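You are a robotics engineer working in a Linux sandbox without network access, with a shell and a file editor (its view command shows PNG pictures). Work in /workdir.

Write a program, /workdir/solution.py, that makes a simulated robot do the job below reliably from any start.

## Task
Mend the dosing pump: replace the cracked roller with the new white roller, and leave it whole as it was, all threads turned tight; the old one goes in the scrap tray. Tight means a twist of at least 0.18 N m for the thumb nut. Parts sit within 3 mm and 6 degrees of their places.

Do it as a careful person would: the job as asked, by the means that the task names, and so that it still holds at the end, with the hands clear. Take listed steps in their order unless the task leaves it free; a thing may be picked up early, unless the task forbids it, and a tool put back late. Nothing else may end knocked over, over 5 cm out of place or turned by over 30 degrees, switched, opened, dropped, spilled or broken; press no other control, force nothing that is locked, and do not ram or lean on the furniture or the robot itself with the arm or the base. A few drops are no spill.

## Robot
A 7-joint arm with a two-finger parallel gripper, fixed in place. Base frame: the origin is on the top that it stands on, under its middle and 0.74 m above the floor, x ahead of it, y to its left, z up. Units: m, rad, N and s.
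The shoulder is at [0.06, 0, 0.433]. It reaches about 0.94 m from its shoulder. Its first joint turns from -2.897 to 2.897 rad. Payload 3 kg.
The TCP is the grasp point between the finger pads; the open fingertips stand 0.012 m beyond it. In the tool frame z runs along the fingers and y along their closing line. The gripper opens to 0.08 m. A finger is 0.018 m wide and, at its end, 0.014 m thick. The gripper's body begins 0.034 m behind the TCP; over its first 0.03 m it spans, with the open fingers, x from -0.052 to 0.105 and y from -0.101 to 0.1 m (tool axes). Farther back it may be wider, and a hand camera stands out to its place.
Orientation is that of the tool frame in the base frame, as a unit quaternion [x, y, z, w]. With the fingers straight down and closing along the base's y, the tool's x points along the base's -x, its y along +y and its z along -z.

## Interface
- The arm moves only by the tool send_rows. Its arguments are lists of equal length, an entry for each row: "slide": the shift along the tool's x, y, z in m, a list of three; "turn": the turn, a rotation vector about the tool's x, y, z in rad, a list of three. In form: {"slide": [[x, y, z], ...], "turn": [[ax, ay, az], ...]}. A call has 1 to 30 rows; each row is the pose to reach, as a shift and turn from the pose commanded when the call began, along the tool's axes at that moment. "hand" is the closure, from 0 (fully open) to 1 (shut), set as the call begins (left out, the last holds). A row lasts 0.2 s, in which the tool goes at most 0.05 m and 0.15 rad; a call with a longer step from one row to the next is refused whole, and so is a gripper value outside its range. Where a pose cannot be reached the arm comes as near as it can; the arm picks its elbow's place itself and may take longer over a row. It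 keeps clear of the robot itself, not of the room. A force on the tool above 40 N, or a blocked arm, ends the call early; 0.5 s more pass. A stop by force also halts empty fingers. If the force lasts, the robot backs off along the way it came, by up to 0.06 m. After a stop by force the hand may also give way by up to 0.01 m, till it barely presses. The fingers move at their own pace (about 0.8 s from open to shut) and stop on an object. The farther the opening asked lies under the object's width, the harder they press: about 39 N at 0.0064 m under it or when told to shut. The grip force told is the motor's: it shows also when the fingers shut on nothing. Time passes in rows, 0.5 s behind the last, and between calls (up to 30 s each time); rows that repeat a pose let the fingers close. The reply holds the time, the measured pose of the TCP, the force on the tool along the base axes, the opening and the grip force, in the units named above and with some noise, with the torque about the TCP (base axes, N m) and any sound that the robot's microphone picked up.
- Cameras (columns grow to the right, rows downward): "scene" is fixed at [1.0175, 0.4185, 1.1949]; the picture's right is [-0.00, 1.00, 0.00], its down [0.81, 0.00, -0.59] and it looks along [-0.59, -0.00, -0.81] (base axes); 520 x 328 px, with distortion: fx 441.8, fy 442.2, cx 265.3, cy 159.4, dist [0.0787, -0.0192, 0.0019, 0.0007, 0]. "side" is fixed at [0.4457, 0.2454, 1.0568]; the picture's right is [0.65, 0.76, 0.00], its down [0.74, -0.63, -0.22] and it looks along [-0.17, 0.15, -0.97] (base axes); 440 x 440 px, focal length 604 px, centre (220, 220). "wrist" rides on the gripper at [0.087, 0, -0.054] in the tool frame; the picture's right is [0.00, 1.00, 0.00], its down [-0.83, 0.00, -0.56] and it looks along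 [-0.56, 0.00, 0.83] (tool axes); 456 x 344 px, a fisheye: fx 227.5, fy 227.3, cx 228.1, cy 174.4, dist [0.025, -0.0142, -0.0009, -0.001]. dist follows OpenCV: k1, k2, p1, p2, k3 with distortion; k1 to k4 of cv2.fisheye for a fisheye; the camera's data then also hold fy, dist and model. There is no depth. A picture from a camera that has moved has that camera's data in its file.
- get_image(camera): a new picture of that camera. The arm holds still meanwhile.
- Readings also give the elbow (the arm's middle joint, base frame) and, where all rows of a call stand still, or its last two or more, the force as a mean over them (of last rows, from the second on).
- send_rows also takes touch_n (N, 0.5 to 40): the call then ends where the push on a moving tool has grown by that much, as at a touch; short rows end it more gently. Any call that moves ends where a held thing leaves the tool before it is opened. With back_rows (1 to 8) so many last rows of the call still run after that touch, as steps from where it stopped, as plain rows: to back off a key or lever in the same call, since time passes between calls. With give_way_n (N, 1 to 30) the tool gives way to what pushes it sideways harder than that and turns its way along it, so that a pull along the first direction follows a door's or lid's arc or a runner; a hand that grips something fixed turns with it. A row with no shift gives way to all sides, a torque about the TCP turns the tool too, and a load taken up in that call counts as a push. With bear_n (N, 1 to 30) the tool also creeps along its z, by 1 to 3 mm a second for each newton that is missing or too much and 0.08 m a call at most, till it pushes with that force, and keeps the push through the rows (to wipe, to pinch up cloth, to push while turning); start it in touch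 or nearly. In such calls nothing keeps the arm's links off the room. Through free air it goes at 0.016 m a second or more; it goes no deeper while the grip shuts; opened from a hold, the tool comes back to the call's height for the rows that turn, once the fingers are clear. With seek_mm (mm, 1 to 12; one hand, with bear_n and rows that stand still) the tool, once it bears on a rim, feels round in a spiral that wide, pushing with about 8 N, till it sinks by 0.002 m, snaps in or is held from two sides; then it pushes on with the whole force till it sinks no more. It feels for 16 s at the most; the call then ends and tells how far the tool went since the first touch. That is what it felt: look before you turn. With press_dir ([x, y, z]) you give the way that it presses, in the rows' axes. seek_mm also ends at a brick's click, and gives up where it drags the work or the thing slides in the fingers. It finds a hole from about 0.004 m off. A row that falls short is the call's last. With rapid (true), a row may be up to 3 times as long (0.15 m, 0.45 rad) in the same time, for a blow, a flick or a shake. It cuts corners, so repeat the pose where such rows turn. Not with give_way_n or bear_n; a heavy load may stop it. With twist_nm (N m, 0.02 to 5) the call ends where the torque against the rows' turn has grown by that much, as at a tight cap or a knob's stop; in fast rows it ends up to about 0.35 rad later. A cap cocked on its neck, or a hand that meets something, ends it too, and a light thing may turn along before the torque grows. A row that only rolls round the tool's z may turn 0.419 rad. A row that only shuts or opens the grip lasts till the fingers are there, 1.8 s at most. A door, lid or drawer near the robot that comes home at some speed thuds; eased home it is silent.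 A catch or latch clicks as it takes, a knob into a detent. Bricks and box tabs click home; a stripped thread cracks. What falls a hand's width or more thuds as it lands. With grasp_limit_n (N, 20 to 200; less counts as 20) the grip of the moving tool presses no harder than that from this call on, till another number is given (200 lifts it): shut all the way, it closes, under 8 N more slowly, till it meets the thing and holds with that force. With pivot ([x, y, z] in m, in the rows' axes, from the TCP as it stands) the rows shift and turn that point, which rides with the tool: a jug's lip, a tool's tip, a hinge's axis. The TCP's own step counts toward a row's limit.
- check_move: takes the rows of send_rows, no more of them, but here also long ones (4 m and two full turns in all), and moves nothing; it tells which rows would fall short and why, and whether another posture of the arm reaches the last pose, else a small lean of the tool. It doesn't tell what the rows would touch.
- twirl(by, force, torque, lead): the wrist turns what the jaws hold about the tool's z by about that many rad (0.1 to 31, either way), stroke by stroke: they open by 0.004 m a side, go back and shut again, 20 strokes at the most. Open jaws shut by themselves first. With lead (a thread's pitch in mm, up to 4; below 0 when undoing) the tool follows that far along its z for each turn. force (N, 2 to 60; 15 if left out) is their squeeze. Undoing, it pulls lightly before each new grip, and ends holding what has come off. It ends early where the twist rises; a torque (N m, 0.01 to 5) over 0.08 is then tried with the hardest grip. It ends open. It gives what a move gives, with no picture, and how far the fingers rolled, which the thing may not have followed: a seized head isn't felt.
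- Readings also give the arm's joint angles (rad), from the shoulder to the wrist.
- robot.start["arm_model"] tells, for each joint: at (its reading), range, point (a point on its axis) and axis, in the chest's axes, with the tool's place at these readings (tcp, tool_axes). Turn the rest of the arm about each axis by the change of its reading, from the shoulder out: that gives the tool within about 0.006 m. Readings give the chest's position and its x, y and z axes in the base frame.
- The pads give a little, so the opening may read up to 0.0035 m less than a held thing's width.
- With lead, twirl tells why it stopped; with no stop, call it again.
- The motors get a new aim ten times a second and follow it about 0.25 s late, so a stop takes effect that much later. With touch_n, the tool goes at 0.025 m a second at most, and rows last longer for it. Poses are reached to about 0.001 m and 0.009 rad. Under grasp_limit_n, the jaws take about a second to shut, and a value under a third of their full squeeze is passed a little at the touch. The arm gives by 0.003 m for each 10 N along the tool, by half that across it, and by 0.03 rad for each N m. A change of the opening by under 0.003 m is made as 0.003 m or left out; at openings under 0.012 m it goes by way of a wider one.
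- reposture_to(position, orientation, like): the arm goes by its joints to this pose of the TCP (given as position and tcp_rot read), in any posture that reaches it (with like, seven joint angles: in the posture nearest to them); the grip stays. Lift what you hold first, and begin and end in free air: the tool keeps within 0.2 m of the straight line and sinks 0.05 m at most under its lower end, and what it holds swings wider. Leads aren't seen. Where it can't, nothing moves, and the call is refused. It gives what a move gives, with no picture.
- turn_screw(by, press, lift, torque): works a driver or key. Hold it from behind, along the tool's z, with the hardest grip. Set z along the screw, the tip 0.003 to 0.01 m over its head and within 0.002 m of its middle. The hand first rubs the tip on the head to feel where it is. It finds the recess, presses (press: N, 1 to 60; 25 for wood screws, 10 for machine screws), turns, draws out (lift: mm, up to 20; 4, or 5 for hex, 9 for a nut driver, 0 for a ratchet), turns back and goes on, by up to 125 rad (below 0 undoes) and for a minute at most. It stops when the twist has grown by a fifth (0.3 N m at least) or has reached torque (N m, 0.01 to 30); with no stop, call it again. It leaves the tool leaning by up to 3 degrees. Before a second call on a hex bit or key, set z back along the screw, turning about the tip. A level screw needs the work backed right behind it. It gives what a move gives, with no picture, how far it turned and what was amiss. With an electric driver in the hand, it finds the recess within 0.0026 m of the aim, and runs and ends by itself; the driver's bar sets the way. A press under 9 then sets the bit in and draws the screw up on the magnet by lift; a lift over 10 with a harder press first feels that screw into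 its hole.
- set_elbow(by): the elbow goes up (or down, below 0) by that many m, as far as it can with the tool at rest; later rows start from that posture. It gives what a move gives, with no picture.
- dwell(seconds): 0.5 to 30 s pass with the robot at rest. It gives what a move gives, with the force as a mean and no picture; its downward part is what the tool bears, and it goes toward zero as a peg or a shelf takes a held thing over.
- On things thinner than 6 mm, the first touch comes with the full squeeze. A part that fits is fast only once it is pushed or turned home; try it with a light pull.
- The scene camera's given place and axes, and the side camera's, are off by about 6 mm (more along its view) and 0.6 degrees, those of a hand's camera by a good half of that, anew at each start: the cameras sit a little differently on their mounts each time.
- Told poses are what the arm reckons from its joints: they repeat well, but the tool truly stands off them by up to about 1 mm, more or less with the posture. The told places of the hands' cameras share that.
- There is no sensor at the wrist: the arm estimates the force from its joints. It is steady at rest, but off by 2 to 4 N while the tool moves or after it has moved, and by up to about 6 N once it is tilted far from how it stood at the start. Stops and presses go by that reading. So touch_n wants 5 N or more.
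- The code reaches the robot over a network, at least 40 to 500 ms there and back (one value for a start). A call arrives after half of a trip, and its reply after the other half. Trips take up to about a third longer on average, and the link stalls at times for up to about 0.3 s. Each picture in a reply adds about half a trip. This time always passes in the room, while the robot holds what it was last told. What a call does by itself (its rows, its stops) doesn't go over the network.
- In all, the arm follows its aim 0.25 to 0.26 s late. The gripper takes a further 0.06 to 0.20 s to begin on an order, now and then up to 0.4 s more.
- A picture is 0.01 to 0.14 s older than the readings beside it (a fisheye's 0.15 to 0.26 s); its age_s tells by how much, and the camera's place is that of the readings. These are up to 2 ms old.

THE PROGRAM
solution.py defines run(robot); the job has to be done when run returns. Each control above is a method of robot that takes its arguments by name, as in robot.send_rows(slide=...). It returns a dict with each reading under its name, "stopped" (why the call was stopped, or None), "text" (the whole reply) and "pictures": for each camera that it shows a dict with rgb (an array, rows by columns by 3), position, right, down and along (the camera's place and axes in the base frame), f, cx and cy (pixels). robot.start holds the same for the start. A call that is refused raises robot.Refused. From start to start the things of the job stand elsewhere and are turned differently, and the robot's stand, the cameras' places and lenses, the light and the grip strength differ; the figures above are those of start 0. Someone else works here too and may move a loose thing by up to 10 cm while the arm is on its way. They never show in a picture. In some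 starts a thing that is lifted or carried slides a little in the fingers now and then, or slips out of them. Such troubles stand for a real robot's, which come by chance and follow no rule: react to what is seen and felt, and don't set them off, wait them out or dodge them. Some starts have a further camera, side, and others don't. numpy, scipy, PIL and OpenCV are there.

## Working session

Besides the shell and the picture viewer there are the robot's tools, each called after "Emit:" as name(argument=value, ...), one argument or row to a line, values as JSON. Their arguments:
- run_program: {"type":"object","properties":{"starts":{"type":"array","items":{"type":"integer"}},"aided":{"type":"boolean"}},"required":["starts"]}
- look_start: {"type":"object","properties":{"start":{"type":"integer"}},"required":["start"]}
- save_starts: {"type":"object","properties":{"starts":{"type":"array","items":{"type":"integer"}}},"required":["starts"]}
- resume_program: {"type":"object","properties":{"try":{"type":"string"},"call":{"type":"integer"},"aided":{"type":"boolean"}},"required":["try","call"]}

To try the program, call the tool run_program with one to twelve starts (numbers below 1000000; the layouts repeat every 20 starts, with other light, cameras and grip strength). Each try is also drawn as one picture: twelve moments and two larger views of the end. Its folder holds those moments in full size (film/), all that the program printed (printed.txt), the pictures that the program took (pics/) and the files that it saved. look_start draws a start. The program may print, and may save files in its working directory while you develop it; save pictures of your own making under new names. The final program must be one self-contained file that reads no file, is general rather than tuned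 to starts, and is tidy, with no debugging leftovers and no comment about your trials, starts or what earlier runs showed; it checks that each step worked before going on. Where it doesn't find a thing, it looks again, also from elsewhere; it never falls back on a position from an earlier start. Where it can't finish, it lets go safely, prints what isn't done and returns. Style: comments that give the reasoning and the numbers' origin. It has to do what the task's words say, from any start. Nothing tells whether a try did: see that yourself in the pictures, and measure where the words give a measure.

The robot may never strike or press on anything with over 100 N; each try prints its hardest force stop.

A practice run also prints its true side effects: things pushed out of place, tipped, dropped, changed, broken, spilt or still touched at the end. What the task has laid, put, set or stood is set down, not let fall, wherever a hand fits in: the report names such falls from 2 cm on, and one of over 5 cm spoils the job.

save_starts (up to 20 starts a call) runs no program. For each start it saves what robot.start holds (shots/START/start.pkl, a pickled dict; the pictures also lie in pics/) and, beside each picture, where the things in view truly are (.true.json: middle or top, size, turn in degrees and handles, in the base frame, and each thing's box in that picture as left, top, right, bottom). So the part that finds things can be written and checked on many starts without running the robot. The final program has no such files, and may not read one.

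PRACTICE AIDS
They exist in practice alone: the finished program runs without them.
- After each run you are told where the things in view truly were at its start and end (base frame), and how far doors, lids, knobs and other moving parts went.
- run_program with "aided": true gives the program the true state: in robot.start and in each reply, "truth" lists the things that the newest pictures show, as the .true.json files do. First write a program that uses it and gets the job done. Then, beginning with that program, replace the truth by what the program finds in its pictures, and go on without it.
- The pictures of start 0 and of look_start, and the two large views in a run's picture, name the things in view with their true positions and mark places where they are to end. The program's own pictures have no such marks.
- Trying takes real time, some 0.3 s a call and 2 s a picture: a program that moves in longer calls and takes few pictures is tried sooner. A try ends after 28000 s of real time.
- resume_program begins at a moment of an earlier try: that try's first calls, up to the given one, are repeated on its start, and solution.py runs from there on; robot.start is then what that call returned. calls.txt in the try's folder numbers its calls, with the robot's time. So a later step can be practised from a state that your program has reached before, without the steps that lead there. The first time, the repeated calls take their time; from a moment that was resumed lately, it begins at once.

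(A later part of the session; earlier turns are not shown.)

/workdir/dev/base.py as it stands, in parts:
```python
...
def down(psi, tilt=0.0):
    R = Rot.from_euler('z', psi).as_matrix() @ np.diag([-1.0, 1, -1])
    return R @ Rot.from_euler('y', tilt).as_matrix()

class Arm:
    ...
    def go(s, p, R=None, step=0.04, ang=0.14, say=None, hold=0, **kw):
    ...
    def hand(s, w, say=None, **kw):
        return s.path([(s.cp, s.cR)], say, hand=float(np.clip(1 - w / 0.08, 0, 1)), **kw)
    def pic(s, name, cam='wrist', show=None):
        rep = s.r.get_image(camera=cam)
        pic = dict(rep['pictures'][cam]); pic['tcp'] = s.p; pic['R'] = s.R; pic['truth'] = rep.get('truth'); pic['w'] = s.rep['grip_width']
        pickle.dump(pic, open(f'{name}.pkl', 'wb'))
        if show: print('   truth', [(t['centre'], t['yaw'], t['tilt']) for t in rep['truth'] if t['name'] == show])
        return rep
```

Emit:
resume_program(
  try="006_start0",
  call=389,
  aided=true,
)

```text
start 0: the program ran to its end; ended at 724 s after 188 calls; force stops 0; side effects: dp nut2 is still touched; picture: runs/009_start0/film.png
truly, at the start (base frame, m): white roller middle [0.156, 0.438, 0.073], turned 45.0 degrees; white roller middle [0.167, 0.398, 0.073], turned 45.0 degrees; white roller middle [0.24, 0.587, 0.013], turned 134.0 degrees; roller spider middle [0.169, 0.425, 0.095], turned 45.0 degrees; pump cover middle [0.173, 0.421, 0.098], turned 45.0 degrees; thumb nut middle [0.127, 0.374, 0.119], turned 45.0 degrees; thumb nut middle [0.22, 0.467, 0.119], turned 45.0 degrees; cracked roller middle [0.197, 0.427, 0.073], turned 45.0 degrees; scrap tray top [0.427, 0.557, 0.004], turned -102.0 degrees
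truly, at the end (base frame, m): white roller middle [0.156, 0.438, 0.073], turned 45.0 degrees; white roller middle [0.197, 0.426, 0.073], turned -156.0 degrees; roller spider middle [0.211, 0.279, 0.009], turned 45.0 degrees; pump cover middle [0.173, 0.42, 0.098], turned 45.0 degrees; thumb nut middle [0.266, 0.329, 0.008], turned 58.0 degrees; thumb nut middle [0.22, 0.467, 0.119], turned 142.0 degrees; cracked roller middle [0.428, 0.557, 0.017], turned -26.0 degrees; scrap tray top [0.427, 0.557, 0.004], turned -102.0 degrees; pump leaflet middle [-0.027, 0.507, 0.133], turned 43.0 degrees; scrap tray middle [0.427, 0.557, 0.011], turned -102.0 degrees
 by the amount asked; the commanded pose is now the measured one
tw g 38.9 T held -0.07 open -0.1 diff 0.03 dq [ 0.  2.  0.  0. -2.  0. -1.] [122.0]
twirl: t=624.4 z=0.1249 e=[-0.11 -0.6  -0.6 ] er=[   -2.    -2. -1494.] psi=78.1 F=[0.6, -0.1, -1.6] T=[-0.2, 0.07, 0.08] w=0.0409 g=0.0 fingers rolled: 1.501 | strokes: 2
[122.0]
twirl: t=635.9 z=0.1255 e=[-0.01 -0.1   0.  ] er=[    5.     4. -1494.] psi=78.1 F=[1.3, -0.1, -0.5] T=[0.07, 0.13, -0.17] w=0.0409 g=0.1 fingers rolled: 1.501 | strokes: 2
[121.0]
undo 0 T=-0.44 g 38.7 T held -0.28 open -0.08 diff -0.20 dq [-1.  2.  3. -2. -2.  1. -7.] [122.0]
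undo 1 T=-0.45 g 39.1 T held -0.2 open -0.02 diff -0.18 dq [ 2.  0. -2.  0.  0.  0.  2.] [125.0]
undo 2 T=-0.41 g 38.8 T held -0.37 open -0.11 diff -0.26 dq [-2.  2.  0. -1.  0.  1. -3.] [129.0]
undo 3 T=-0.22 g 39.3 T held -0.13 open -0.14 diff 0.01 dq [-2. -2.  4.  0.  0.  2. -9.] [132.0]
undo 4 T=-0.26 g 39.4 T held -0.09 open 0.01 diff -0.10 dq [ 0.  0. -2.  0. -2.  0.  4.] [135.0]
undo 5 T=-0.17 g 39.2 T held -0.17 open -0.01 diff -0.16 dq [-1.  0.  0.  0.  0.  0. -4.] [139.0]
undo 6 T=-0.25 g 39.1 T held -0.2 open -0.09 diff -0.11 dq [ 0.  0.  0.  0. -2. -2.  1.] [143.0]
undo 7 T=0.01 g 39.3 T held 0.13 open 0.01 diff 0.12 dq [ 0.  0.  1. -1.  1.  1. -2.] [147.0]
undo 8 T=0.03 g 39.1 T held 0.04 open 0.06 diff -0.02 dq [0. 0. 2. 0. 2. 2. 0.] [151.0]
undo 9 T=-0.27 g 38.6 T held -0.28 open -0.22 diff -0.06 dq [ 0.  0. -2.  0.  0.  0.  0.] [155.0]
undo 10 T=-0.11 g 38.9 T held -0.11 open -0.1 diff -0.01 dq [-2.  0.  0.  0.  2.  0.  0.] [158.0]
undo 11 T=0.09 g 39.1 T held 0.08 open 0.09 diff -0.01 dq [ 0.  0.  0.  0.  0. -2.  2.] [162.0]
twist: t=705.6 z=0.1262 e=[0.29 0.3  0.7 ] er=[1. 3. 2.] psi=45.2 F=[0.8, -0.9, -1.0] T=[0.19, 0.15, -0.23] w=0.0259 g=38.9 
tw g 38.6 T held -0.24 open -0.16 diff -0.08 dq [0. 0. 0. 0. 0. 0. 0.] [-120.0]
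twist: t=714.0 z=0.1256 e=[ 0.19 -0.6   0.1 ] er=[  -2.    4. 1290.] psi=119.0 F=[-0.5, -0.6, 0.6] T=[-0.07, -0.02, -0.36] w=0.0259 g=39.8 stopped in row 11: the torque grew by the amount asked; the commanded pose is now the measured one
tw g 39.0 T held -0.11 open -0.13 diff 0.02 dq [0. 0. 0. 0. 0. 0. 0.] [134.0]
twist: t=719.7 z=0.1258 e=[-0.01  0.    0.3 ] er=[  -5.   -5. 3139.] psi=-135.1 F=[-0.6, -0.5, -0.7] T=[0.1, -0.22, 0.19] w=0.0262 g=38.9 stopped in row 2: the torque grew by the amount asked; the commanded pose is now the measured one
tw g 38.4 T held 0.06 open 0.07 diff -0.01 dq [0. 0. 0. 0. 0. 0. 2.] [142.0]
```

```bash
cd /workdir; head -24 $(ls -d runs/* | tail -1)/printed.txt | cut -c1-330
```

```text
step 0 T=0.01 g 38.4 T held 0.05 open 0.06 diff -0.01 dq [ 2.  0. -1.  0.  2. -1.  9.] [-171.0]
step 1 T=-0.03 g 38.8 T held 0.01 open -0.01 diff 0.02 dq [ 0.  2.  3. -3.  5. 12. -5.] [-178.0]
step 2 T=-0.26 g 38.9 T held -0.24 open -0.21 diff -0.03 dq [ -2.  -2.  -2.   4.  -4. -11.   2.] [174.0]
step 3 T=0.11 g 39.4 T held 0.11 open 0.07 diff 0.04 dq [-1.  2.  4. -5.  7. 12. -4.] [166.0]
step 4 T=-0.19 g 39.0 T held -0.18 open -0.12 diff -0.06 dq [-11.   3.   9.  -2.  10.   2. -12.] [159.0]
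step 5 T=0.1 g 39.2 T held 0.1 open 0.12 diff -0.02 dq [ 0.  0.  0.  0.  0. -2.  0.] [151.0]
step 6 T=-0.06 g 38.9 T held -0.08 open -0.21 diff 0.13 dq [ 11.  -2.  -9.   0. -10.  -2.  12.] [144.0]
step 7 T=0.29 g 39.2 T held 0.26 open -0.02 diff 0.28 dq [ 2.  0. -2.  0.  2.  0.  7.] [137.0]
step 8 T=0.35 g 38.7 T held 0.07 open -0.15 diff 0.22 dq [  2.  -2.  -4.   6.  -2. -13.  11.] [130.0]
step 9 T=0.35 g 38.8 T held 0.08 open -0.07 diff 0.15 dq [ 2.  0. -2.  0.  2.  0.  7.] [123.0]
step 10 T=0.27 g 39.0 T held 0.13 open 0.05 diff 0.08 dq [ 1.  0. -3.  0.  1. -2.  7.] [122.0]
step 11 T=0.07 g 39.3 T held -0.1 open -0.11 diff 0.01 dq [2. 2. 0. 0. 0. 0. 0.] [122.0]
step 12 T=-0.15 g 39.1 T held -0.49 open -0.29 diff -0.20 dq [-3.  0.  2.  0. -3.  0. -7.] [122.0]
step 13 T=0.46 g 39.3 T held 0.15 open 0.07 diff 0.08 dq [0. 0. 0. 0. 0. 0. 0.] [122.0]
twist: t=595.7 z=0.1256 e=[-0.41 -0.1   0.1 ] er=[  5.  -1. 994.] psi=163.3 F=[0.0, -0.9, -1.2] T=[0.21, -0.12, 0.0] w=0.0259 g=38.9 stopped in row 2: the torque grew by the amount asked; the commanded pose is now the measured one
tw g 39.1 T held 0.17 open -0.11 diff 0.28 dq [2. 0. 0. 0. 0. 0. 6.] [122.0]
twist: t=601.0 z=0.1255 e=[ 0.09 -0.2   0.  ] er=[   1.    2. 1077.] psi=168.1 F=[1.4, -0.2, -0.5] T=[0.18, 0.05, -0.29] w=0.0259 g=38.9 stopped in row 3: the torque grew by the amount asked; the commanded pose is now the measured one
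tw g 39.7 T held -0.08 open 0.1 diff -0.18 dq [0. 0. 0. 0. 0. 0. 0.] [122.0]
twist: t=606.7 z=0.1255 e=[-0.01 -0.2   0.  ] er=[   1.    2. 1133.] psi=175.8 F=[1.2, -1.5, -0.5] T=[0.27, 0.07, -0.38] w=0.0262 g=38.9 stopped in row 3: the torque grew by the amount asked; the commanded pose is now the measured one
tw g 38.7 T held -0.29 open -0.05 diff -0.24 dq [0. 0. 0. 0. 0. 0. 0.] [122.0]
twist: t=612.2 z=0.1255 e=[ 0.49 -0.1   0.  ] er=[  -0.   -0. 1179.] psi=-174.7 F=[2.0, -0.5, -0.4] T=[0.22, 0.0, -0.25] w=0.0262 g=38.5 stopped in row 2: the torque grew by the amount asked; the commanded pose is now the measured one
tw g 38.9 T held -0.07 open -0.1 diff 0.03 dq [ 0.  2.  0.  0. -2.  0. -1.] [122.0]
twirl: t=624.4 z=0.1249 e=[-0.11 -0.6  -0.6 ] er=[   -2.    -2. -1494.] psi=78.1 F=[0.6, -0.1, -1.6] T=[-0.2, 0.07, 0.08] w=0.0409 g=0.0 fingers rolled: 1.501 | strokes: 2
[122.0]
```

```bash
cd /workdir
cat dev/base.py > solution.py; cat >> solution.py <<'EOF'

def run(robot):
    a = Arm(robot)
    pickle.dump(robot.start, open('start.pkl', 'wb'))
    c = [t for t in robot.start['truth'] if t['name'] == 'pump cover'][0]
    C = np.array(c['centre']); C[2] = 0; yaw = np.radians(c['yaw'])
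    u = np.array([np.cos(yaw), np.sin(yaw), 0]); v = np.array([-u[1], u[0], 0]); z = Z
    psi = yaw + np.pi / 2
    for i, (du, dv, h, an) in enumerate([(0.04, -0.05, .32, 0), (0.1, -0.26, .32, 0), (0, .15, .32, 0), (0, 0, .22, 0), (0, 0, .16, -1.4), (0, 0, .16, 1.4), (0, 0, .16, 0)]):
        r = a.go(C + du * u + dv * v + h * z, down(psi + an), hold=4); a.pic(f'v{i}')
        if 'reach' in r['text']: print(i, r['text'][-200:])
    r = a.hand(0); print(r['grasp_force'], r['joint angles'], list(robot.start['pictures']))
EOF
```

```text
(no output)
```

Emit:
run_program(
  starts=[102,104,107,108,109,110,111,113,115,119],
  aided=true,
)

```text
start 102: the program ran to its end; ended at 28 s after 15 calls; force stops 0; side effects: none; picture: runs/010_start102/film.png
truly, at the start (base frame, m): white roller middle [0.227, 0.438, 0.073], turned 45.0 degrees; white roller middle [0.238, 0.397, 0.073], turned 45.0 degrees; white roller middle [0.327, 0.552, 0.013], turned -158.0 degrees; roller spider middle [0.24, 0.425, 0.095], turned 45.0 degrees; pump cover middle [0.244, 0.421, 0.098], turned 45.0 degrees; thumb nut middle [0.197, 0.374, 0.119], turned 45.0 degrees; thumb nut middle [0.291, 0.467, 0.119], turned 45.0 degrees; cracked roller middle [0.267, 0.427, 0.073], turned 45.0 degrees; scrap tray top [0.423, 0.377, 0.004], turned 2.0 degrees; scrap tray middle [0.423, 0.377, 0.011], turned 2.0 degrees
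truly, at the end (base frame, m): white roller middle [0.227, 0.438, 0.073], turned 45.0 degrees; white roller middle [0.238, 0.397, 0.073], turned 45.0 degrees; white roller middle [0.327, 0.552, 0.013], turned -158.0 degrees; roller spider middle [0.24, 0.425, 0.095], turned 45.0 degrees; pump cover middle [0.244, 0.421, 0.098], turned 45.0 degrees; thumb nut middle [0.197, 0.374, 0.119], turned 45.0 degrees; thumb nut middle [0.291, 0.467, 0.119], turned 45.0 degrees; cracked roller middle [0.267, 0.427, 0.073], turned 45.0 degrees; scrap tray top [0.423, 0.377, 0.004], turned 2.0 degrees; pump leaflet middle [0.023, 0.472, 0.133], turned 40.0 degrees; scrap tray middle [0.423, 0.377, 0.011], turned 2.0 degrees
23.0 [0.822, 0.332, 0.288, 2.512, -0.283, 0.326, -0.995] ['scene', 'wrist', 'side']

start 104: the program ran to its end; ended at 31 s after 15 calls; force stops 0; side effects: none; picture: runs/010_start104/film.png
truly, at the start (base frame, m): white roller middle [0.156, 0.438, 0.073], turned 45.0 degrees; white roller middle [0.167, 0.398, 0.073], turned 45.0 degrees; white roller middle [0.115, 0.532, 0.013], turned -166.0 degrees; roller spider middle [0.169, 0.425, 0.095], turned 45.0 degrees; pump cover middle [0.173, 0.421, 0.098], turned 45.0 degrees; thumb nut middle [0.127, 0.374, 0.119], turned 45.0 degrees; thumb nut middle [0.22, 0.467, 0.119], turned 45.0 degrees; cracked roller middle [0.197, 0.427, 0.073], turned 45.0 degrees; scrap tray top [0.434, 0.646, 0.004], turned -175.0 degrees; pump leaflet middle [-0.088, 0.601, 0.133], turned 41.0 degrees
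truly, at the end (base frame, m): white roller middle [0.156, 0.438, 0.073], turned 45.0 degrees; white roller middle [0.167, 0.398, 0.073], turned 45.0 degrees; white roller middle [0.115, 0.532, 0.013], turned -166.0 degrees; roller spider middle [0.169, 0.425, 0.095], turned 45.0 degrees; pump cover middle [0.173, 0.421, 0.098], turned 45.0 degrees; thumb nut middle [0.127, 0.374, 0.119], turned 45.0 degrees; thumb nut middle [0.22, 0.467, 0.119], turned 45.0 degrees; cracked roller middle [0.197, 0.427, 0.073], turned 45.0 degrees; scrap tray top [0.434, 0.646, 0.004], turned -175.0 degrees; pump leaflet middle [-0.088, 0.601, 0.133], turned 41.0 degrees; scrap tray middle [0.434, 0.646, 0.011], turned -175.0 degrees
29.2 [1.016, 0.288, 0.244, 2.59, -0.251, 0.281, -0.866] ['scene', 'wrist', 'side']

start 107: the program ran to its end; ended at 29 s after 15 calls; force stops 0; side effects: none; picture: runs/010_start107/film.png
truly, at the start (base frame, m): white roller middle [0.298, 0.508, 0.073], turned 45.0 degrees; white roller middle [0.309, 0.468, 0.073], turned 45.0 degrees; white roller middle [0.476, 0.548, 0.013], turned -166.0 degrees; roller spider middle [0.31, 0.496, 0.095], turned 45.0 degrees; pump cover middle [0.315, 0.491, 0.098], turned 45.0 degrees; thumb nut middle [0.268, 0.445, 0.119], turned 45.0 degrees; thumb nut middle [0.361, 0.538, 0.119], turned 45.0 degrees; cracked roller middle [0.338, 0.498, 0.073], turned 45.0 degrees; scrap tray top [0.51, 0.691, 0.004], turned -115.0 degrees
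truly, at the end (base frame, m): white roller middle [0.298, 0.508, 0.073], turned 45.0 degrees; white roller middle [0.309, 0.468, 0.073], turned 45.0 degrees; white roller middle [0.476, 0.548, 0.013], turned -166.0 degrees; roller spider middle [0.31, 0.496, 0.095], turned 45.0 degrees; pump cover middle [0.315, 0.491, 0.098], turned 45.0 degrees; thumb nut middle [0.268, 0.445, 0.119], turned 45.0 degrees; thumb nut middle [0.361, 0.538, 0.119], turned 45.0 degrees; cracked roller middle [0.338, 0.498, 0.073], turned 45.0 degrees; scrap tray top [0.51, 0.691, 0.004], turned -115.0 degrees; pump leaflet middle [0.138, 0.578, 0.133], turned 38.0 degrees; scrap tray middle [0.51, 0.691, 0.011], turned -115.0 degrees
29.4 [0.77, 0.51, 0.297, 2.187, -0.319, 0.482, -1.042] ['scene', 'wrist', 'side']

start 108: the program ran to its end; ended at 31 s after 15 calls; force stops 0; side effects: none; picture: runs/010_start108/film.png
truly, at the start (base frame, m): white roller middle [0.262, 0.473, 0.073], turned 45.0 degrees; white roller middle [0.273, 0.433, 0.073], turned 45.0 degrees; white roller middle [0.247, 0.556, 0.013], turned -83.0 degrees; roller spider middle [0.275, 0.46, 0.095], turned 45.0 degrees; pump cover middle [0.279, 0.456, 0.098], turned 45.0 degrees; thumb nut middle [0.233, 0.409, 0.119], turned 45.0 degrees; thumb nut middle [0.326, 0.503, 0.119], turned 45.0 degrees; cracked roller middle [0.303, 0.462, 0.073], turned 45.0 degrees; scrap tray top [0.5, 0.638, 0.004], turned 8.0 degrees; pump leaflet middle [0.047, 0.614, 0.133], turned 30.0 degrees
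truly, at the end (base frame, m): white roller middle [0.262, 0.473, 0.073], turned 45.0 degrees; white roller middle [0.273, 0.433, 0.073], turned 45.0 degrees; white roller middle [0.247, 0.556, 0.013], turned -83.0 degrees; roller spider middle [0.275, 0.46, 0.095], turned 45.0 degrees; pump cover middle [0.279, 0.456, 0.098], turned 45.0 degrees; thumb nut middle [0.233, 0.409, 0.119], turned 45.0 degrees; thumb nut middle [0.326, 0.503, 0.119], turned 45.0 degrees; cracked roller middle [0.303, 0.462, 0.073], turned 45.0 degrees; scrap tray top [0.5, 0.638, 0.004], turned 8.0 degrees; pump leaflet middle [0.047, 0.614, 0.133], turned 30.0 degrees; scrap tray middle [0.5, 0.638, 0.011], turned 8.0 degrees
22.8 [1.094, 0.396, 0.024, 2.365, -0.026, 0.379, -1.215] ['scene', 'wrist', 'side']

start 109: the program ran to its end; ended at 34 s after 15 calls; force stops 0; side effects: none; picture: runs/010_start109/film.png
truly, at the start (base frame, m): white roller middle [0.227, 0.438, 0.073], turned 45.0 degrees; white roller middle [0.238, 0.397, 0.073], turned 45.0 degrees; white roller middle [0.193, 0.504, 0.013], turned 111.0 degrees; roller spider middle [0.24, 0.425, 0.095], turned 45.0 degrees; pump cover middle [0.244, 0.421, 0.098], turned 45.0 degrees; thumb nut middle [0.197, 0.374, 0.119], turned 45.0 degrees; thumb nut middle [0.291, 0.467, 0.119], turned 45.0 degrees; cracked roller middle [0.267, 0.427, 0.073], turned 45.0 degrees; scrap tray top [0.485, 0.638, 0.004], turned 132.0 degrees; pump leaflet middle [0.065, 0.62, 0.133], turned 37.0 degrees
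truly, at the end (base frame, m): white roller middle [0.227, 0.438, 0.073], turned 45.0 degrees; white roller middle [0.238, 0.397, 0.073], turned 45.0 degrees; white roller middle [0.193, 0.504, 0.013], turned 111.0 degrees; roller spider middle [0.24, 0.425, 0.095], turned 45.0 degrees; pump cover middle [0.244, 0.421, 0.098], turned 45.0 degrees; thumb nut middle [0.197, 0.374, 0.119], turned 45.0 degrees; thumb nut middle [0.291, 0.467, 0.119], turned 45.0 degrees; cracked roller middle [0.267, 0.427, 0.073], turned 45.0 degrees; scrap tray top [0.485, 0.638, 0.004], turned 132.0 degrees; pump leaflet middle [0.065, 0.62, 0.133], turned 37.0 degrees; scrap tray middle [0.485, 0.638, 0.011], turned 132.0 degrees
29.2 [1.007, 0.319, 0.129, 2.515, -0.129, 0.309, -1.105] ['scene', 'wrist', 'side']

start 110: the program ran to its end; ended at 31 s after 15 calls; force stops 0; side effects: none; picture: runs/010_start110/film.png
truly, at the start (base frame, m): white roller middle [0.57, 0.149, 0.073], turned 0.0 degrees; white roller middle [0.549, 0.113, 0.073], turned 0.0 degrees; white roller middle [0.679, 0.044, 0.013], turned -12.0 degrees; roller spider middle [0.57, 0.131, 0.095], turned 0.0 degrees; pump cover middle [0.57, 0.125, 0.098], turned 0.0 degrees; thumb nut middle [0.504, 0.125, 0.119], turned 0.0 degrees; thumb nut middle [0.636, 0.125, 0.119], turned 0.0 degrees; cracked roller middle [0.591, 0.113, 0.073], turned 0.0 degrees; scrap tray top [0.672, -0.066, 0.004], turned -171.0 degrees
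truly, at the end (base frame, m): white roller middle [0.57, 0.149, 0.073], turned 0.0 degrees; white roller middle [0.549, 0.113, 0.073], turned 0.0 degrees; white roller middle [0.679, 0.044, 0.013], turned -12.0 degrees; roller spider middle [0.57, 0.131, 0.095], turned 0.0 degrees; pump cover middle [0.57, 0.125, 0.098], turned 0.0 degrees; thumb nut middle [0.504, 0.125, 0.119], turned 0.0 degrees; thumb nut middle [0.636, 0.125, 0.119], turned 0.0 degrees; cracked roller middle [0.591, 0.113, 0.073], turned 0.0 degrees; scrap tray top [0.672, -0.066, 0.004], turned -171.0 degrees; scrap tray middle [0.672, -0.066, 0.011], turned -171.0 degrees; pump leaflet middle [0.672, 0.466, 0.133], turned 1.0 degrees
30.9 [0.688, 0.476, -0.403, 2.279, 0.417, 0.457, -1.625] ['scene', 'wrist', 'side']

start 111: the program ran to its end; ended at 28 s after 15 calls; force stops 0; side effects: none; picture: runs/010_start111/film.png
truly, at the start (base frame, m): white roller middle [0.579, -0.227, 0.073], turned -45.0 degrees; white roller middle [0.539, -0.238, 0.073], turned -45.0 degrees; white roller middle [0.662, -0.322, 0.013], turned 91.0 degrees; roller spider middle [0.566, -0.24, 0.095], turned -45.0 degrees; pump cover middle [0.562, -0.244, 0.098], turned -45.0 degrees; thumb nut middle [0.515, -0.197, 0.119], turned -45.0 degrees; thumb nut middle [0.609, -0.291, 0.119], turned -45.0 degrees; cracked roller middle [0.568, -0.267, 0.073], turned -45.0 degrees; scrap tray top [0.767, -0.485, 0.004], turned -18.0 degrees; pump leaflet middle [0.765, -0.127, 0.133], turned -44.0 degrees
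truly, at the end (base frame, m): white roller middle [0.579, -0.227, 0.073], turned -45.0 degrees; white roller middle [0.539, -0.238, 0.073], turned -45.0 degrees; white roller middle [0.662, -0.322, 0.013], turned 91.0 degrees; roller spider middle [0.566, -0.24, 0.095], turned -45.0 degrees; pump cover middle [0.562, -0.244, 0.098], turned -45.0 degrees; thumb nut middle [0.515, -0.197, 0.119], turned -45.0 degrees; thumb nut middle [0.609, -0.291, 0.119], turned -45.0 degrees; cracked roller middle [0.568, -0.267, 0.073], turned -45.0 degrees; scrap tray top [0.767, -0.485, 0.004], turned -18.0 degrees; pump leaflet middle [0.765, -0.127, 0.133], turned -44.0 degrees; scrap tray middle [0.767, -0.485, 0.011], turned -18.0 degrees
28.5 [0.08, 0.572, -0.501, 2.149, 0.525, 0.545, -1.6] ['scene', 'wrist', 'side']

start 113: the program ran to its end; ended at 29 s after 15 calls; force stops 0; side effects: none; picture: runs/010_start113/film.png
truly, at the start (base frame, m): white roller middle [0.121, 0.473, 0.073], turned 45.0 degrees; white roller middle [0.132, 0.433, 0.073], turned 45.0 degrees; white roller middle [0.3, 0.588, 0.013], turned -67.0 degrees; roller spider middle [0.134, 0.46, 0.095], turned 45.0 degrees; pump cover middle [0.138, 0.456, 0.098], turned 45.0 degrees; thumb nut middle [0.091, 0.409, 0.119], turned 45.0 degrees; thumb nut middle [0.185, 0.503, 0.119], turned 45.0 degrees; cracked roller middle [0.161, 0.462, 0.073], turned 45.0 degrees; scrap tray top [0.32, 0.723, 0.004], turned 85.0 degrees; pump leaflet middle [-0.075, 0.516, 0.133], turned 41.0 degrees
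truly, at the end (base frame, m): white roller middle [0.121, 0.473, 0.073], turned 45.0 degrees; white roller middle [0.132, 0.433, 0.073], turned 45.0 degrees; white roller middle [0.3, 0.588, 0.013], turned -67.0 degrees; roller spider middle [0.134, 0.46, 0.095], turned 45.0 degrees; pump cover middle [0.138, 0.456, 0.098], turned 45.0 degrees; thumb nut middle [0.091, 0.409, 0.119], turned 45.0 degrees; thumb nut middle [0.185, 0.503, 0.119], turned 45.0 degrees; cracked roller middle [0.161, 0.462, 0.073], turned 45.0 degrees; scrap tray top [0.32, 0.723, 0.004], turned 85.0 degrees; pump leaflet middle [-0.075, 0.516, 0.133], turned 41.0 degrees; scrap tray middle [0.32, 0.723, 0.011], turned 85.0 degrees
32.6 [1.091, 0.337, 0.264, 2.499, -0.276, 0.328, -0.752] ['scene', 'wrist', 'side']

start 115: the program ran to its end; ended at 27 s after 15 calls; force stops 0; side effects: none; picture: runs/010_start115/film.png
truly, at the start (base frame, m): white roller middle [0.47, 0.299, 0.073], turned 0.0 degrees; white roller middle [0.449, 0.263, 0.073], turned 0.0 degrees; white roller middle [0.452, 0.359, 0.013], turned -8.0 degrees; roller spider middle [0.47, 0.281, 0.095], turned 0.0 degrees; pump cover middle [0.47, 0.275, 0.098], turned 0.0 degrees; thumb nut middle [0.404, 0.275, 0.119], turned 0.0 degrees; thumb nut middle [0.536, 0.275, 0.119], turned 0.0 degrees; cracked roller middle [0.491, 0.263, 0.073], turned 0.0 degrees; scrap tray top [0.522, 0.123, 0.004], turned 40.0 degrees; pump leaflet middle [0.558, 0.492, 0.133], turned -3.0 degrees
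truly, at the end (base frame, m): white roller middle [0.47, 0.299, 0.073], turned 0.0 degrees; white roller middle [0.449, 0.263, 0.073], turned 0.0 degrees; white roller middle [0.452, 0.359, 0.013], turned -8.0 degrees; roller spider middle [0.47, 0.281, 0.095], turned 0.0 degrees; pump cover middle [0.47, 0.275, 0.098], turned 0.0 degrees; thumb nut middle [0.404, 0.275, 0.119], turned 0.0 degrees; thumb nut middle [0.536, 0.275, 0.119], turned 0.0 degrees; cracked roller middle [0.491, 0.263, 0.073], turned 0.0 degrees; scrap tray top [0.522, 0.123, 0.004], turned 40.0 degrees; scrap tray middle [0.522, 0.123, 0.011], turned 40.0 degrees; pump leaflet middle [0.558, 0.492, 0.133], turned -3.0 degrees
25.0 [0.789, 0.384, -0.173, 2.402, 0.192, 0.367, -1.122] ['scene', 'wrist', 'side']

start 119: the program ran to its end; ended at 28 s after 15 calls; force stops 0; side effects: none; picture: runs/010_start119/film.png
truly, at the start (base frame, m): white roller middle [0.402, -0.192, 0.073], turned -45.0 degrees; white roller middle [0.362, -0.202, 0.073], turned -45.0 degrees; white roller middle [0.368, -0.073, 0.013], turned -116.0 degrees; roller spider middle [0.39, -0.204, 0.095], turned -45.0 degrees; pump cover middle [0.385, -0.209, 0.098], turned -45.0 degrees; thumb nut middle [0.339, -0.162, 0.119], turned -45.0 degrees; thumb nut middle [0.432, -0.255, 0.119], turned -45.0 degrees; cracked roller middle [0.392, -0.232, 0.073], turned -45.0 degrees; scrap tray top [0.524, -0.37, 0.004], turned 129.0 degrees; pump leaflet middle [0.545, -0.042, 0.133], turned -49.0 degrees; scrap tray middle [0.524, -0.37, 0.011], turned 129.0 degrees
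truly, at the end (base frame, m): white roller middle [0.402, -0.192, 0.073], turned -45.0 degrees; white roller middle [0.362, -0.202, 0.073], turned -45.0 degrees; white roller middle [0.368, -0.073, 0.013], turned -116.0 degrees; roller spider middle [0.39, -0.204, 0.095], turned -45.0 degrees; pump cover middle [0.385, -0.209, 0.098], turned -45.0 degrees; thumb nut middle [0.339, -0.162, 0.119], turned -45.0 degrees; thumb nut middle [0.432, -0.255, 0.119], turned -45.0 degrees; cracked roller middle [0.392, -0.232, 0.073], turned -45.0 degrees; scrap tray top [0.524, -0.37, 0.004], turned 129.0 degrees; pump leaflet middle [0.545, -0.042, 0.133], turned -49.0 degrees; scrap tray middle [0.524, -0.37, 0.011], turned 129.0 degrees
27.3 [-0.15, 0.213, -0.34, 2.738, 0.354, 0.211, -1.618] ['scene', 'wrist', 'side']
```

```bash
cd /workdir && ls && ls dev runs && cat dev/base.py && cat dev/core0.py
```

```text
dev
pics
runs
shots
solution.py
start0
v
dev:
base.py
cam.py
core0.py
dims.py
dims2.py
lash.py
mont.py
rect.py

runs:
002_start0
003_start0
004_start0
005_start0
006_start0
007_start2
008_start0
008_start20
009_start0
010_start102
010_start104
010_start107
010_start108
010_start109
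010_start110
010_start111
010_start113
010_start115
010_start119
import numpy as np, cv2, pickle
from scipy.spatial.transform import Rotation as Rot
np.set_printoptions(precision=2, suppress=True, linewidth=200)
Z = np.array([0, 0, 1.])
def down(psi, tilt=0.0):
    R = Rot.from_euler('z', psi).as_matrix() @ np.diag([-1.0, 1, -1])
    return R @ Rot.from_euler('y', tilt).as_matrix()

class Arm:
    def __init__(s, robot):
        s.r = robot; s.n = 0
        s.take(robot.start); s.sync()
    def sync(s): s.cp, s.cR = s.p.copy(), s.R.copy()
    def take(s, rep, say=None):
        s.rep = rep
        if 'position' in rep:
            s.p = np.array(rep['position']); s.R = Rot.from_quat(rep['tcp_rot']).as_matrix()
        if say is not None:
            skip = ('chest', 'elbow', 'joint', 't:', 'position', 'tcp_rot', 'ft_force', 'torque:', 'grip_width', 'grasp_force', 'mean')
            psi = np.degrees(np.arctan2(-s.R[1, 0], -s.R[0, 0]))
            print(f"{say}: t={rep['t']} z={s.p[2]} e={(s.p-s.cp)*1000} er={Rot.from_matrix(s.R@s.cR.T).as_rotvec().round(3)*1000} psi={psi:.1f} F={rep['ft_force']} T={rep['torque']} w={rep['grip_width']} g={rep['grasp_force']}", ' | '.join(l for l in rep['text'].split('\n') if not l.startswith(skip)))
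        return rep
    def path(s, poses, say=None, **kw):
        rep = s.r.send_rows(slide=[(s.cR.T @ (p - s.cp)).tolist() for p, R in poses], turn=[Rot.from_matrix(s.cR.T @ R).as_rotvec().tolist() for p, R in poses], **kw)
        s.cp, s.cR = np.array(poses[-1][0]), poses[-1][1]
        s.take(rep, say)
        if rep['stopped'] or 'out of reach' in rep['text']: s.sync()
        return rep
    def go(s, p, R=None, step=0.04, ang=0.14, say=None, hold=0, **kw):
        R = s.cR if R is None else R
        while True:
            d = np.array(p) - s.cp; w = Rot.from_matrix(s.cR.T @ R).as_rotvec()
            n = int(max(1, np.ceil(np.linalg.norm(d) / step), np.ceil(np.linalg.norm(w) / ang)))
            m = min(n, 30 - hold)
            f = list(np.arange(1, m + 1) / n) + [m / n] * hold
            rep = s.path([(s.cp + d * k, s.cR @ Rot.from_rotvec(w * k).as_matrix()) for k in f], say, **kw)
            if m == n or rep['stopped']: return rep
    def hand(s, w, say=None, **kw):
        return s.path([(s.cp, s.cR)], say, hand=float(np.clip(1 - w / 0.08, 0, 1)), **kw)
    def pic(s, name, cam='wrist', show=None):
        rep = s.r.get_image(camera=cam)
        pic = dict(rep['pictures'][cam]); pic['tcp'] = s.p; pic['R'] = s.R; pic['truth'] = rep.get('truth'); pic['w'] = s.rep['grip_width']
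        pickle.dump(pic, open(f'{name}.pkl', 'wb'))
        if show: print('   truth', [(t['centre'], t['yaw'], t['tilt']) for t in rep['truth'] if t['name'] == show])
        return rep
import cv2, pickle
import numpy as np
from collections import namedtuple
from scipy.optimize import least_squares
from scipy.spatial.transform import Rotation as Rot
UP = np.array([0.0, 0.0, 1.0])

class Pose:
    def __init__(self, p=(0, 0, 0), R=np.eye(3)):
        self.p, self.R = np.array(p, float), np.array(R, float)
    def __call__(self, points): return np.asarray(points) @ self.R.T + self.p
    def local(self, points): return (np.asarray(points) - self.p) @ self.R
    def __mul__(self, o): return Pose(self(o.p), self.R @ o.R)
    def inv(self): return Pose(-self.p @ self.R, self.R.T)
    def nudged(self, d): return self * Pose(d[:3], Rot.from_rotvec(d[3:]).as_matrix())
def turn(axis, a): return Rot.from_euler(axis, a).as_matrix()

Cyl = namedtuple('Cyl', 'x y r z0 z1 tone edges', defaults=(None, 'tsb'))
Box = namedtuple('Box', 'x y hx hy z0 z1 tone edges', defaults=(None, 't'))

class View:
    def __init__(self, pic):
        self.rgb = np.asarray(pic['rgb'], np.float32)
        self.told = Pose(pic['position'], Rot.from_matrix(np.array([pic['right'], pic['down'], pic['along']]).T).as_matrix())
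        self.cam = self.told
        self.f = np.array([pic['f'], pic.get('fy', pic['f'])]); self.c = np.array([pic['cx'], pic['cy']])
        self.k = np.array(pic.get('dist', np.zeros(5))); self.fisheye = pic.get('model') == 'fisheye'
        self.tool = Pose(pic['tcp'], pic['R']); self.w = pic.get('w', 0.08)
    def project(self, P, cam=None):
        q = (cam or self.cam).local(P); k = self.k
        r = np.hypot(q[..., 0], q[..., 1]) + 1e-12; a = np.arctan2(r, q[..., 2]); s = a * a
        return q[..., :2] * (a * (1 + s * (k[0] + s * (k[1] + s * (k[2] + s * k[3])))) / r)[..., None] * self.f + self.c

def hidden(P, eye, solids):
    d = eye - P; out = np.zeros(len(P), bool); eps = 2e-4
    d = np.where(np.abs(d) < 1e-9, 1e-9, d)
    for s in solids:
        slabs = [(2, s.z0 + eps, s.z1 - eps)]
        if isinstance(s, Cyl):
            o = P[:, :2] - (s.x, s.y); a = (d[:, :2] ** 2).sum(1); b = (o * d[:, :2]).sum(1)
            root = np.sqrt(np.maximum(b * b - a * ((o * o).sum(1) - (s.r - eps) ** 2), 0))
            lo, hi = np.maximum((-b - root) / a, 0), np.minimum((-b + root) / a, 1)
        else:
            lo, hi = 0, 1
            slabs += [(0, s.x - s.hx + eps, s.x + s.hx - eps), (1, s.y - s.hy + eps, s.y + s.hy - eps)]
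        for i, a, b in slabs:
            ta, tb = (a - P[:, i]) / d[:, i], (b - P[:, i]) / d[:, i]
            lo, hi = np.maximum(lo, np.minimum(ta, tb)), np.minimum(hi, np.maximum(ta, tb))
        out |= hi > lo
    return out

def outline(solids, eye, n=48):
    P, T, O, I = [], [], [], []
    def add(i, p, t, o):
        P.append(p); T.append(np.broadcast_to(t, p.shape)); O.append(np.broadcast_to(o, p.shape)); I.append(np.full(len(p), i))
    for i, s in enumerate(solids):
        if s.tone is None: continue
        c = np.array([s.x, s.y, 0])
        if isinstance(s, Cyl):
            a = np.arange(n) * 2 * np.pi / n; o = np.c_[np.cos(a), np.sin(a), 0 * a]
            if 't' in s.edges: add(i, c + s.r * o + s.z1 * UP, np.cross(UP, o), o)
            if 'b' in s.edges: add(i, c + s.r * o + s.z0 * UP, np.cross(UP, o), o)
            e = eye - c
            for sg in (-1, 1) if 's' in s.edges else ():
                a = np.arctan2(e[1], e[0]) + sg * np.arccos(min(s.r / np.hypot(e[0], e[1]), 1)); o = np.array([np.cos(a), np.sin(a), 0])
                add(i, c + s.r * o + np.linspace(s.z0, s.z1, 18)[1:-1, None] * UP, UP, o)
        else:
            for o in np.array([[1, 0, 0], [-1, 0, 0], [0, 1, 0], [0, -1, 0.]]):
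                t = np.cross(UP, o); h = np.array([s.hx, s.hy, 0])
                add(i, c + s.z1 * UP + h * o + np.linspace(-.8, .8, 12)[:, None] * h * t, t, o)
    return [np.concatenate(x) for x in (P, T, O, I)]

def hand_solids(w):
    return [Box(0, 0, .025, .11, -.11, -.03)] + [b for s in (-1, 1) for b in (Box(0, s * (w / 2 + .008), .012, .0095, -.012, .015), Box(0, s * (w / 2 + .018), .013, .014, -.04, -.004))]

def find_edges(v, solids, pose, reach, others=()):
    P, T, O, I = outline(solids, pose.local(v.cam.p)); W = pose(P)
    ok = ~hidden(P, pose.local(v.cam.p), solids)
    for s, q in [(hand_solids(v.w), v.tool), *others]: ok &= ~hidden(q.local(W), q.local(v.cam.p), s)
    px = v.project(W); t = v.project(pose(P + 1e-4 * T)) - px; t /= np.linalg.norm(t, axis=1)[:, None] + 1e-12
    nrm = np.c_[t[:, 1], -t[:, 0]]; nrm *= np.sign(((v.project(pose(P + 1e-4 * O)) - px) * nrm).sum(1))[:, None]
    h, w = v.rgb.shape[:2]
    ok &= (px > 8).all(1) & (px < (w - 8, h - 8)).all(1) & (np.linalg.norm(px - v.c, axis=1) < 225)
    steps = np.arange(-reach - 1, reach + 1.01, 0.25)
    prof = sum(cv2.remap(v.rgb, (px[:, None] + steps[:, None] * nrm[:, None] + k * t[:, None]).astype(np.float32), None, cv2.INTER_CUBIC) for k in (-1, 0, 1)) / 3
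    g = np.linalg.norm(prof[:, 6:] - prof[:, :-6], axis=2); st = steps[3:-3]
    peak = (g[:, 1:-1] >= g[:, :-2]) & (g[:, 1:-1] > g[:, 2:])
    sc = peak * g[:, 1:-1] * np.exp(-0.5 * (st[1:-1] / reach) ** 2)
    j = sc.argmax(1) + 1; r = np.arange(len(P)); a, b, c = g[r, j - 1], g[r, j], g[r, j + 1]
    off = st[j] + 0.25 * 0.5 * (a - c) / np.minimum(a - 2 * b + c, -1e-6)
    ok &= (sc.max(1) > 10)
    return ok, px + off[:, None] * nrm, nrm, np.minimum(b / 40, 1), I, px
```

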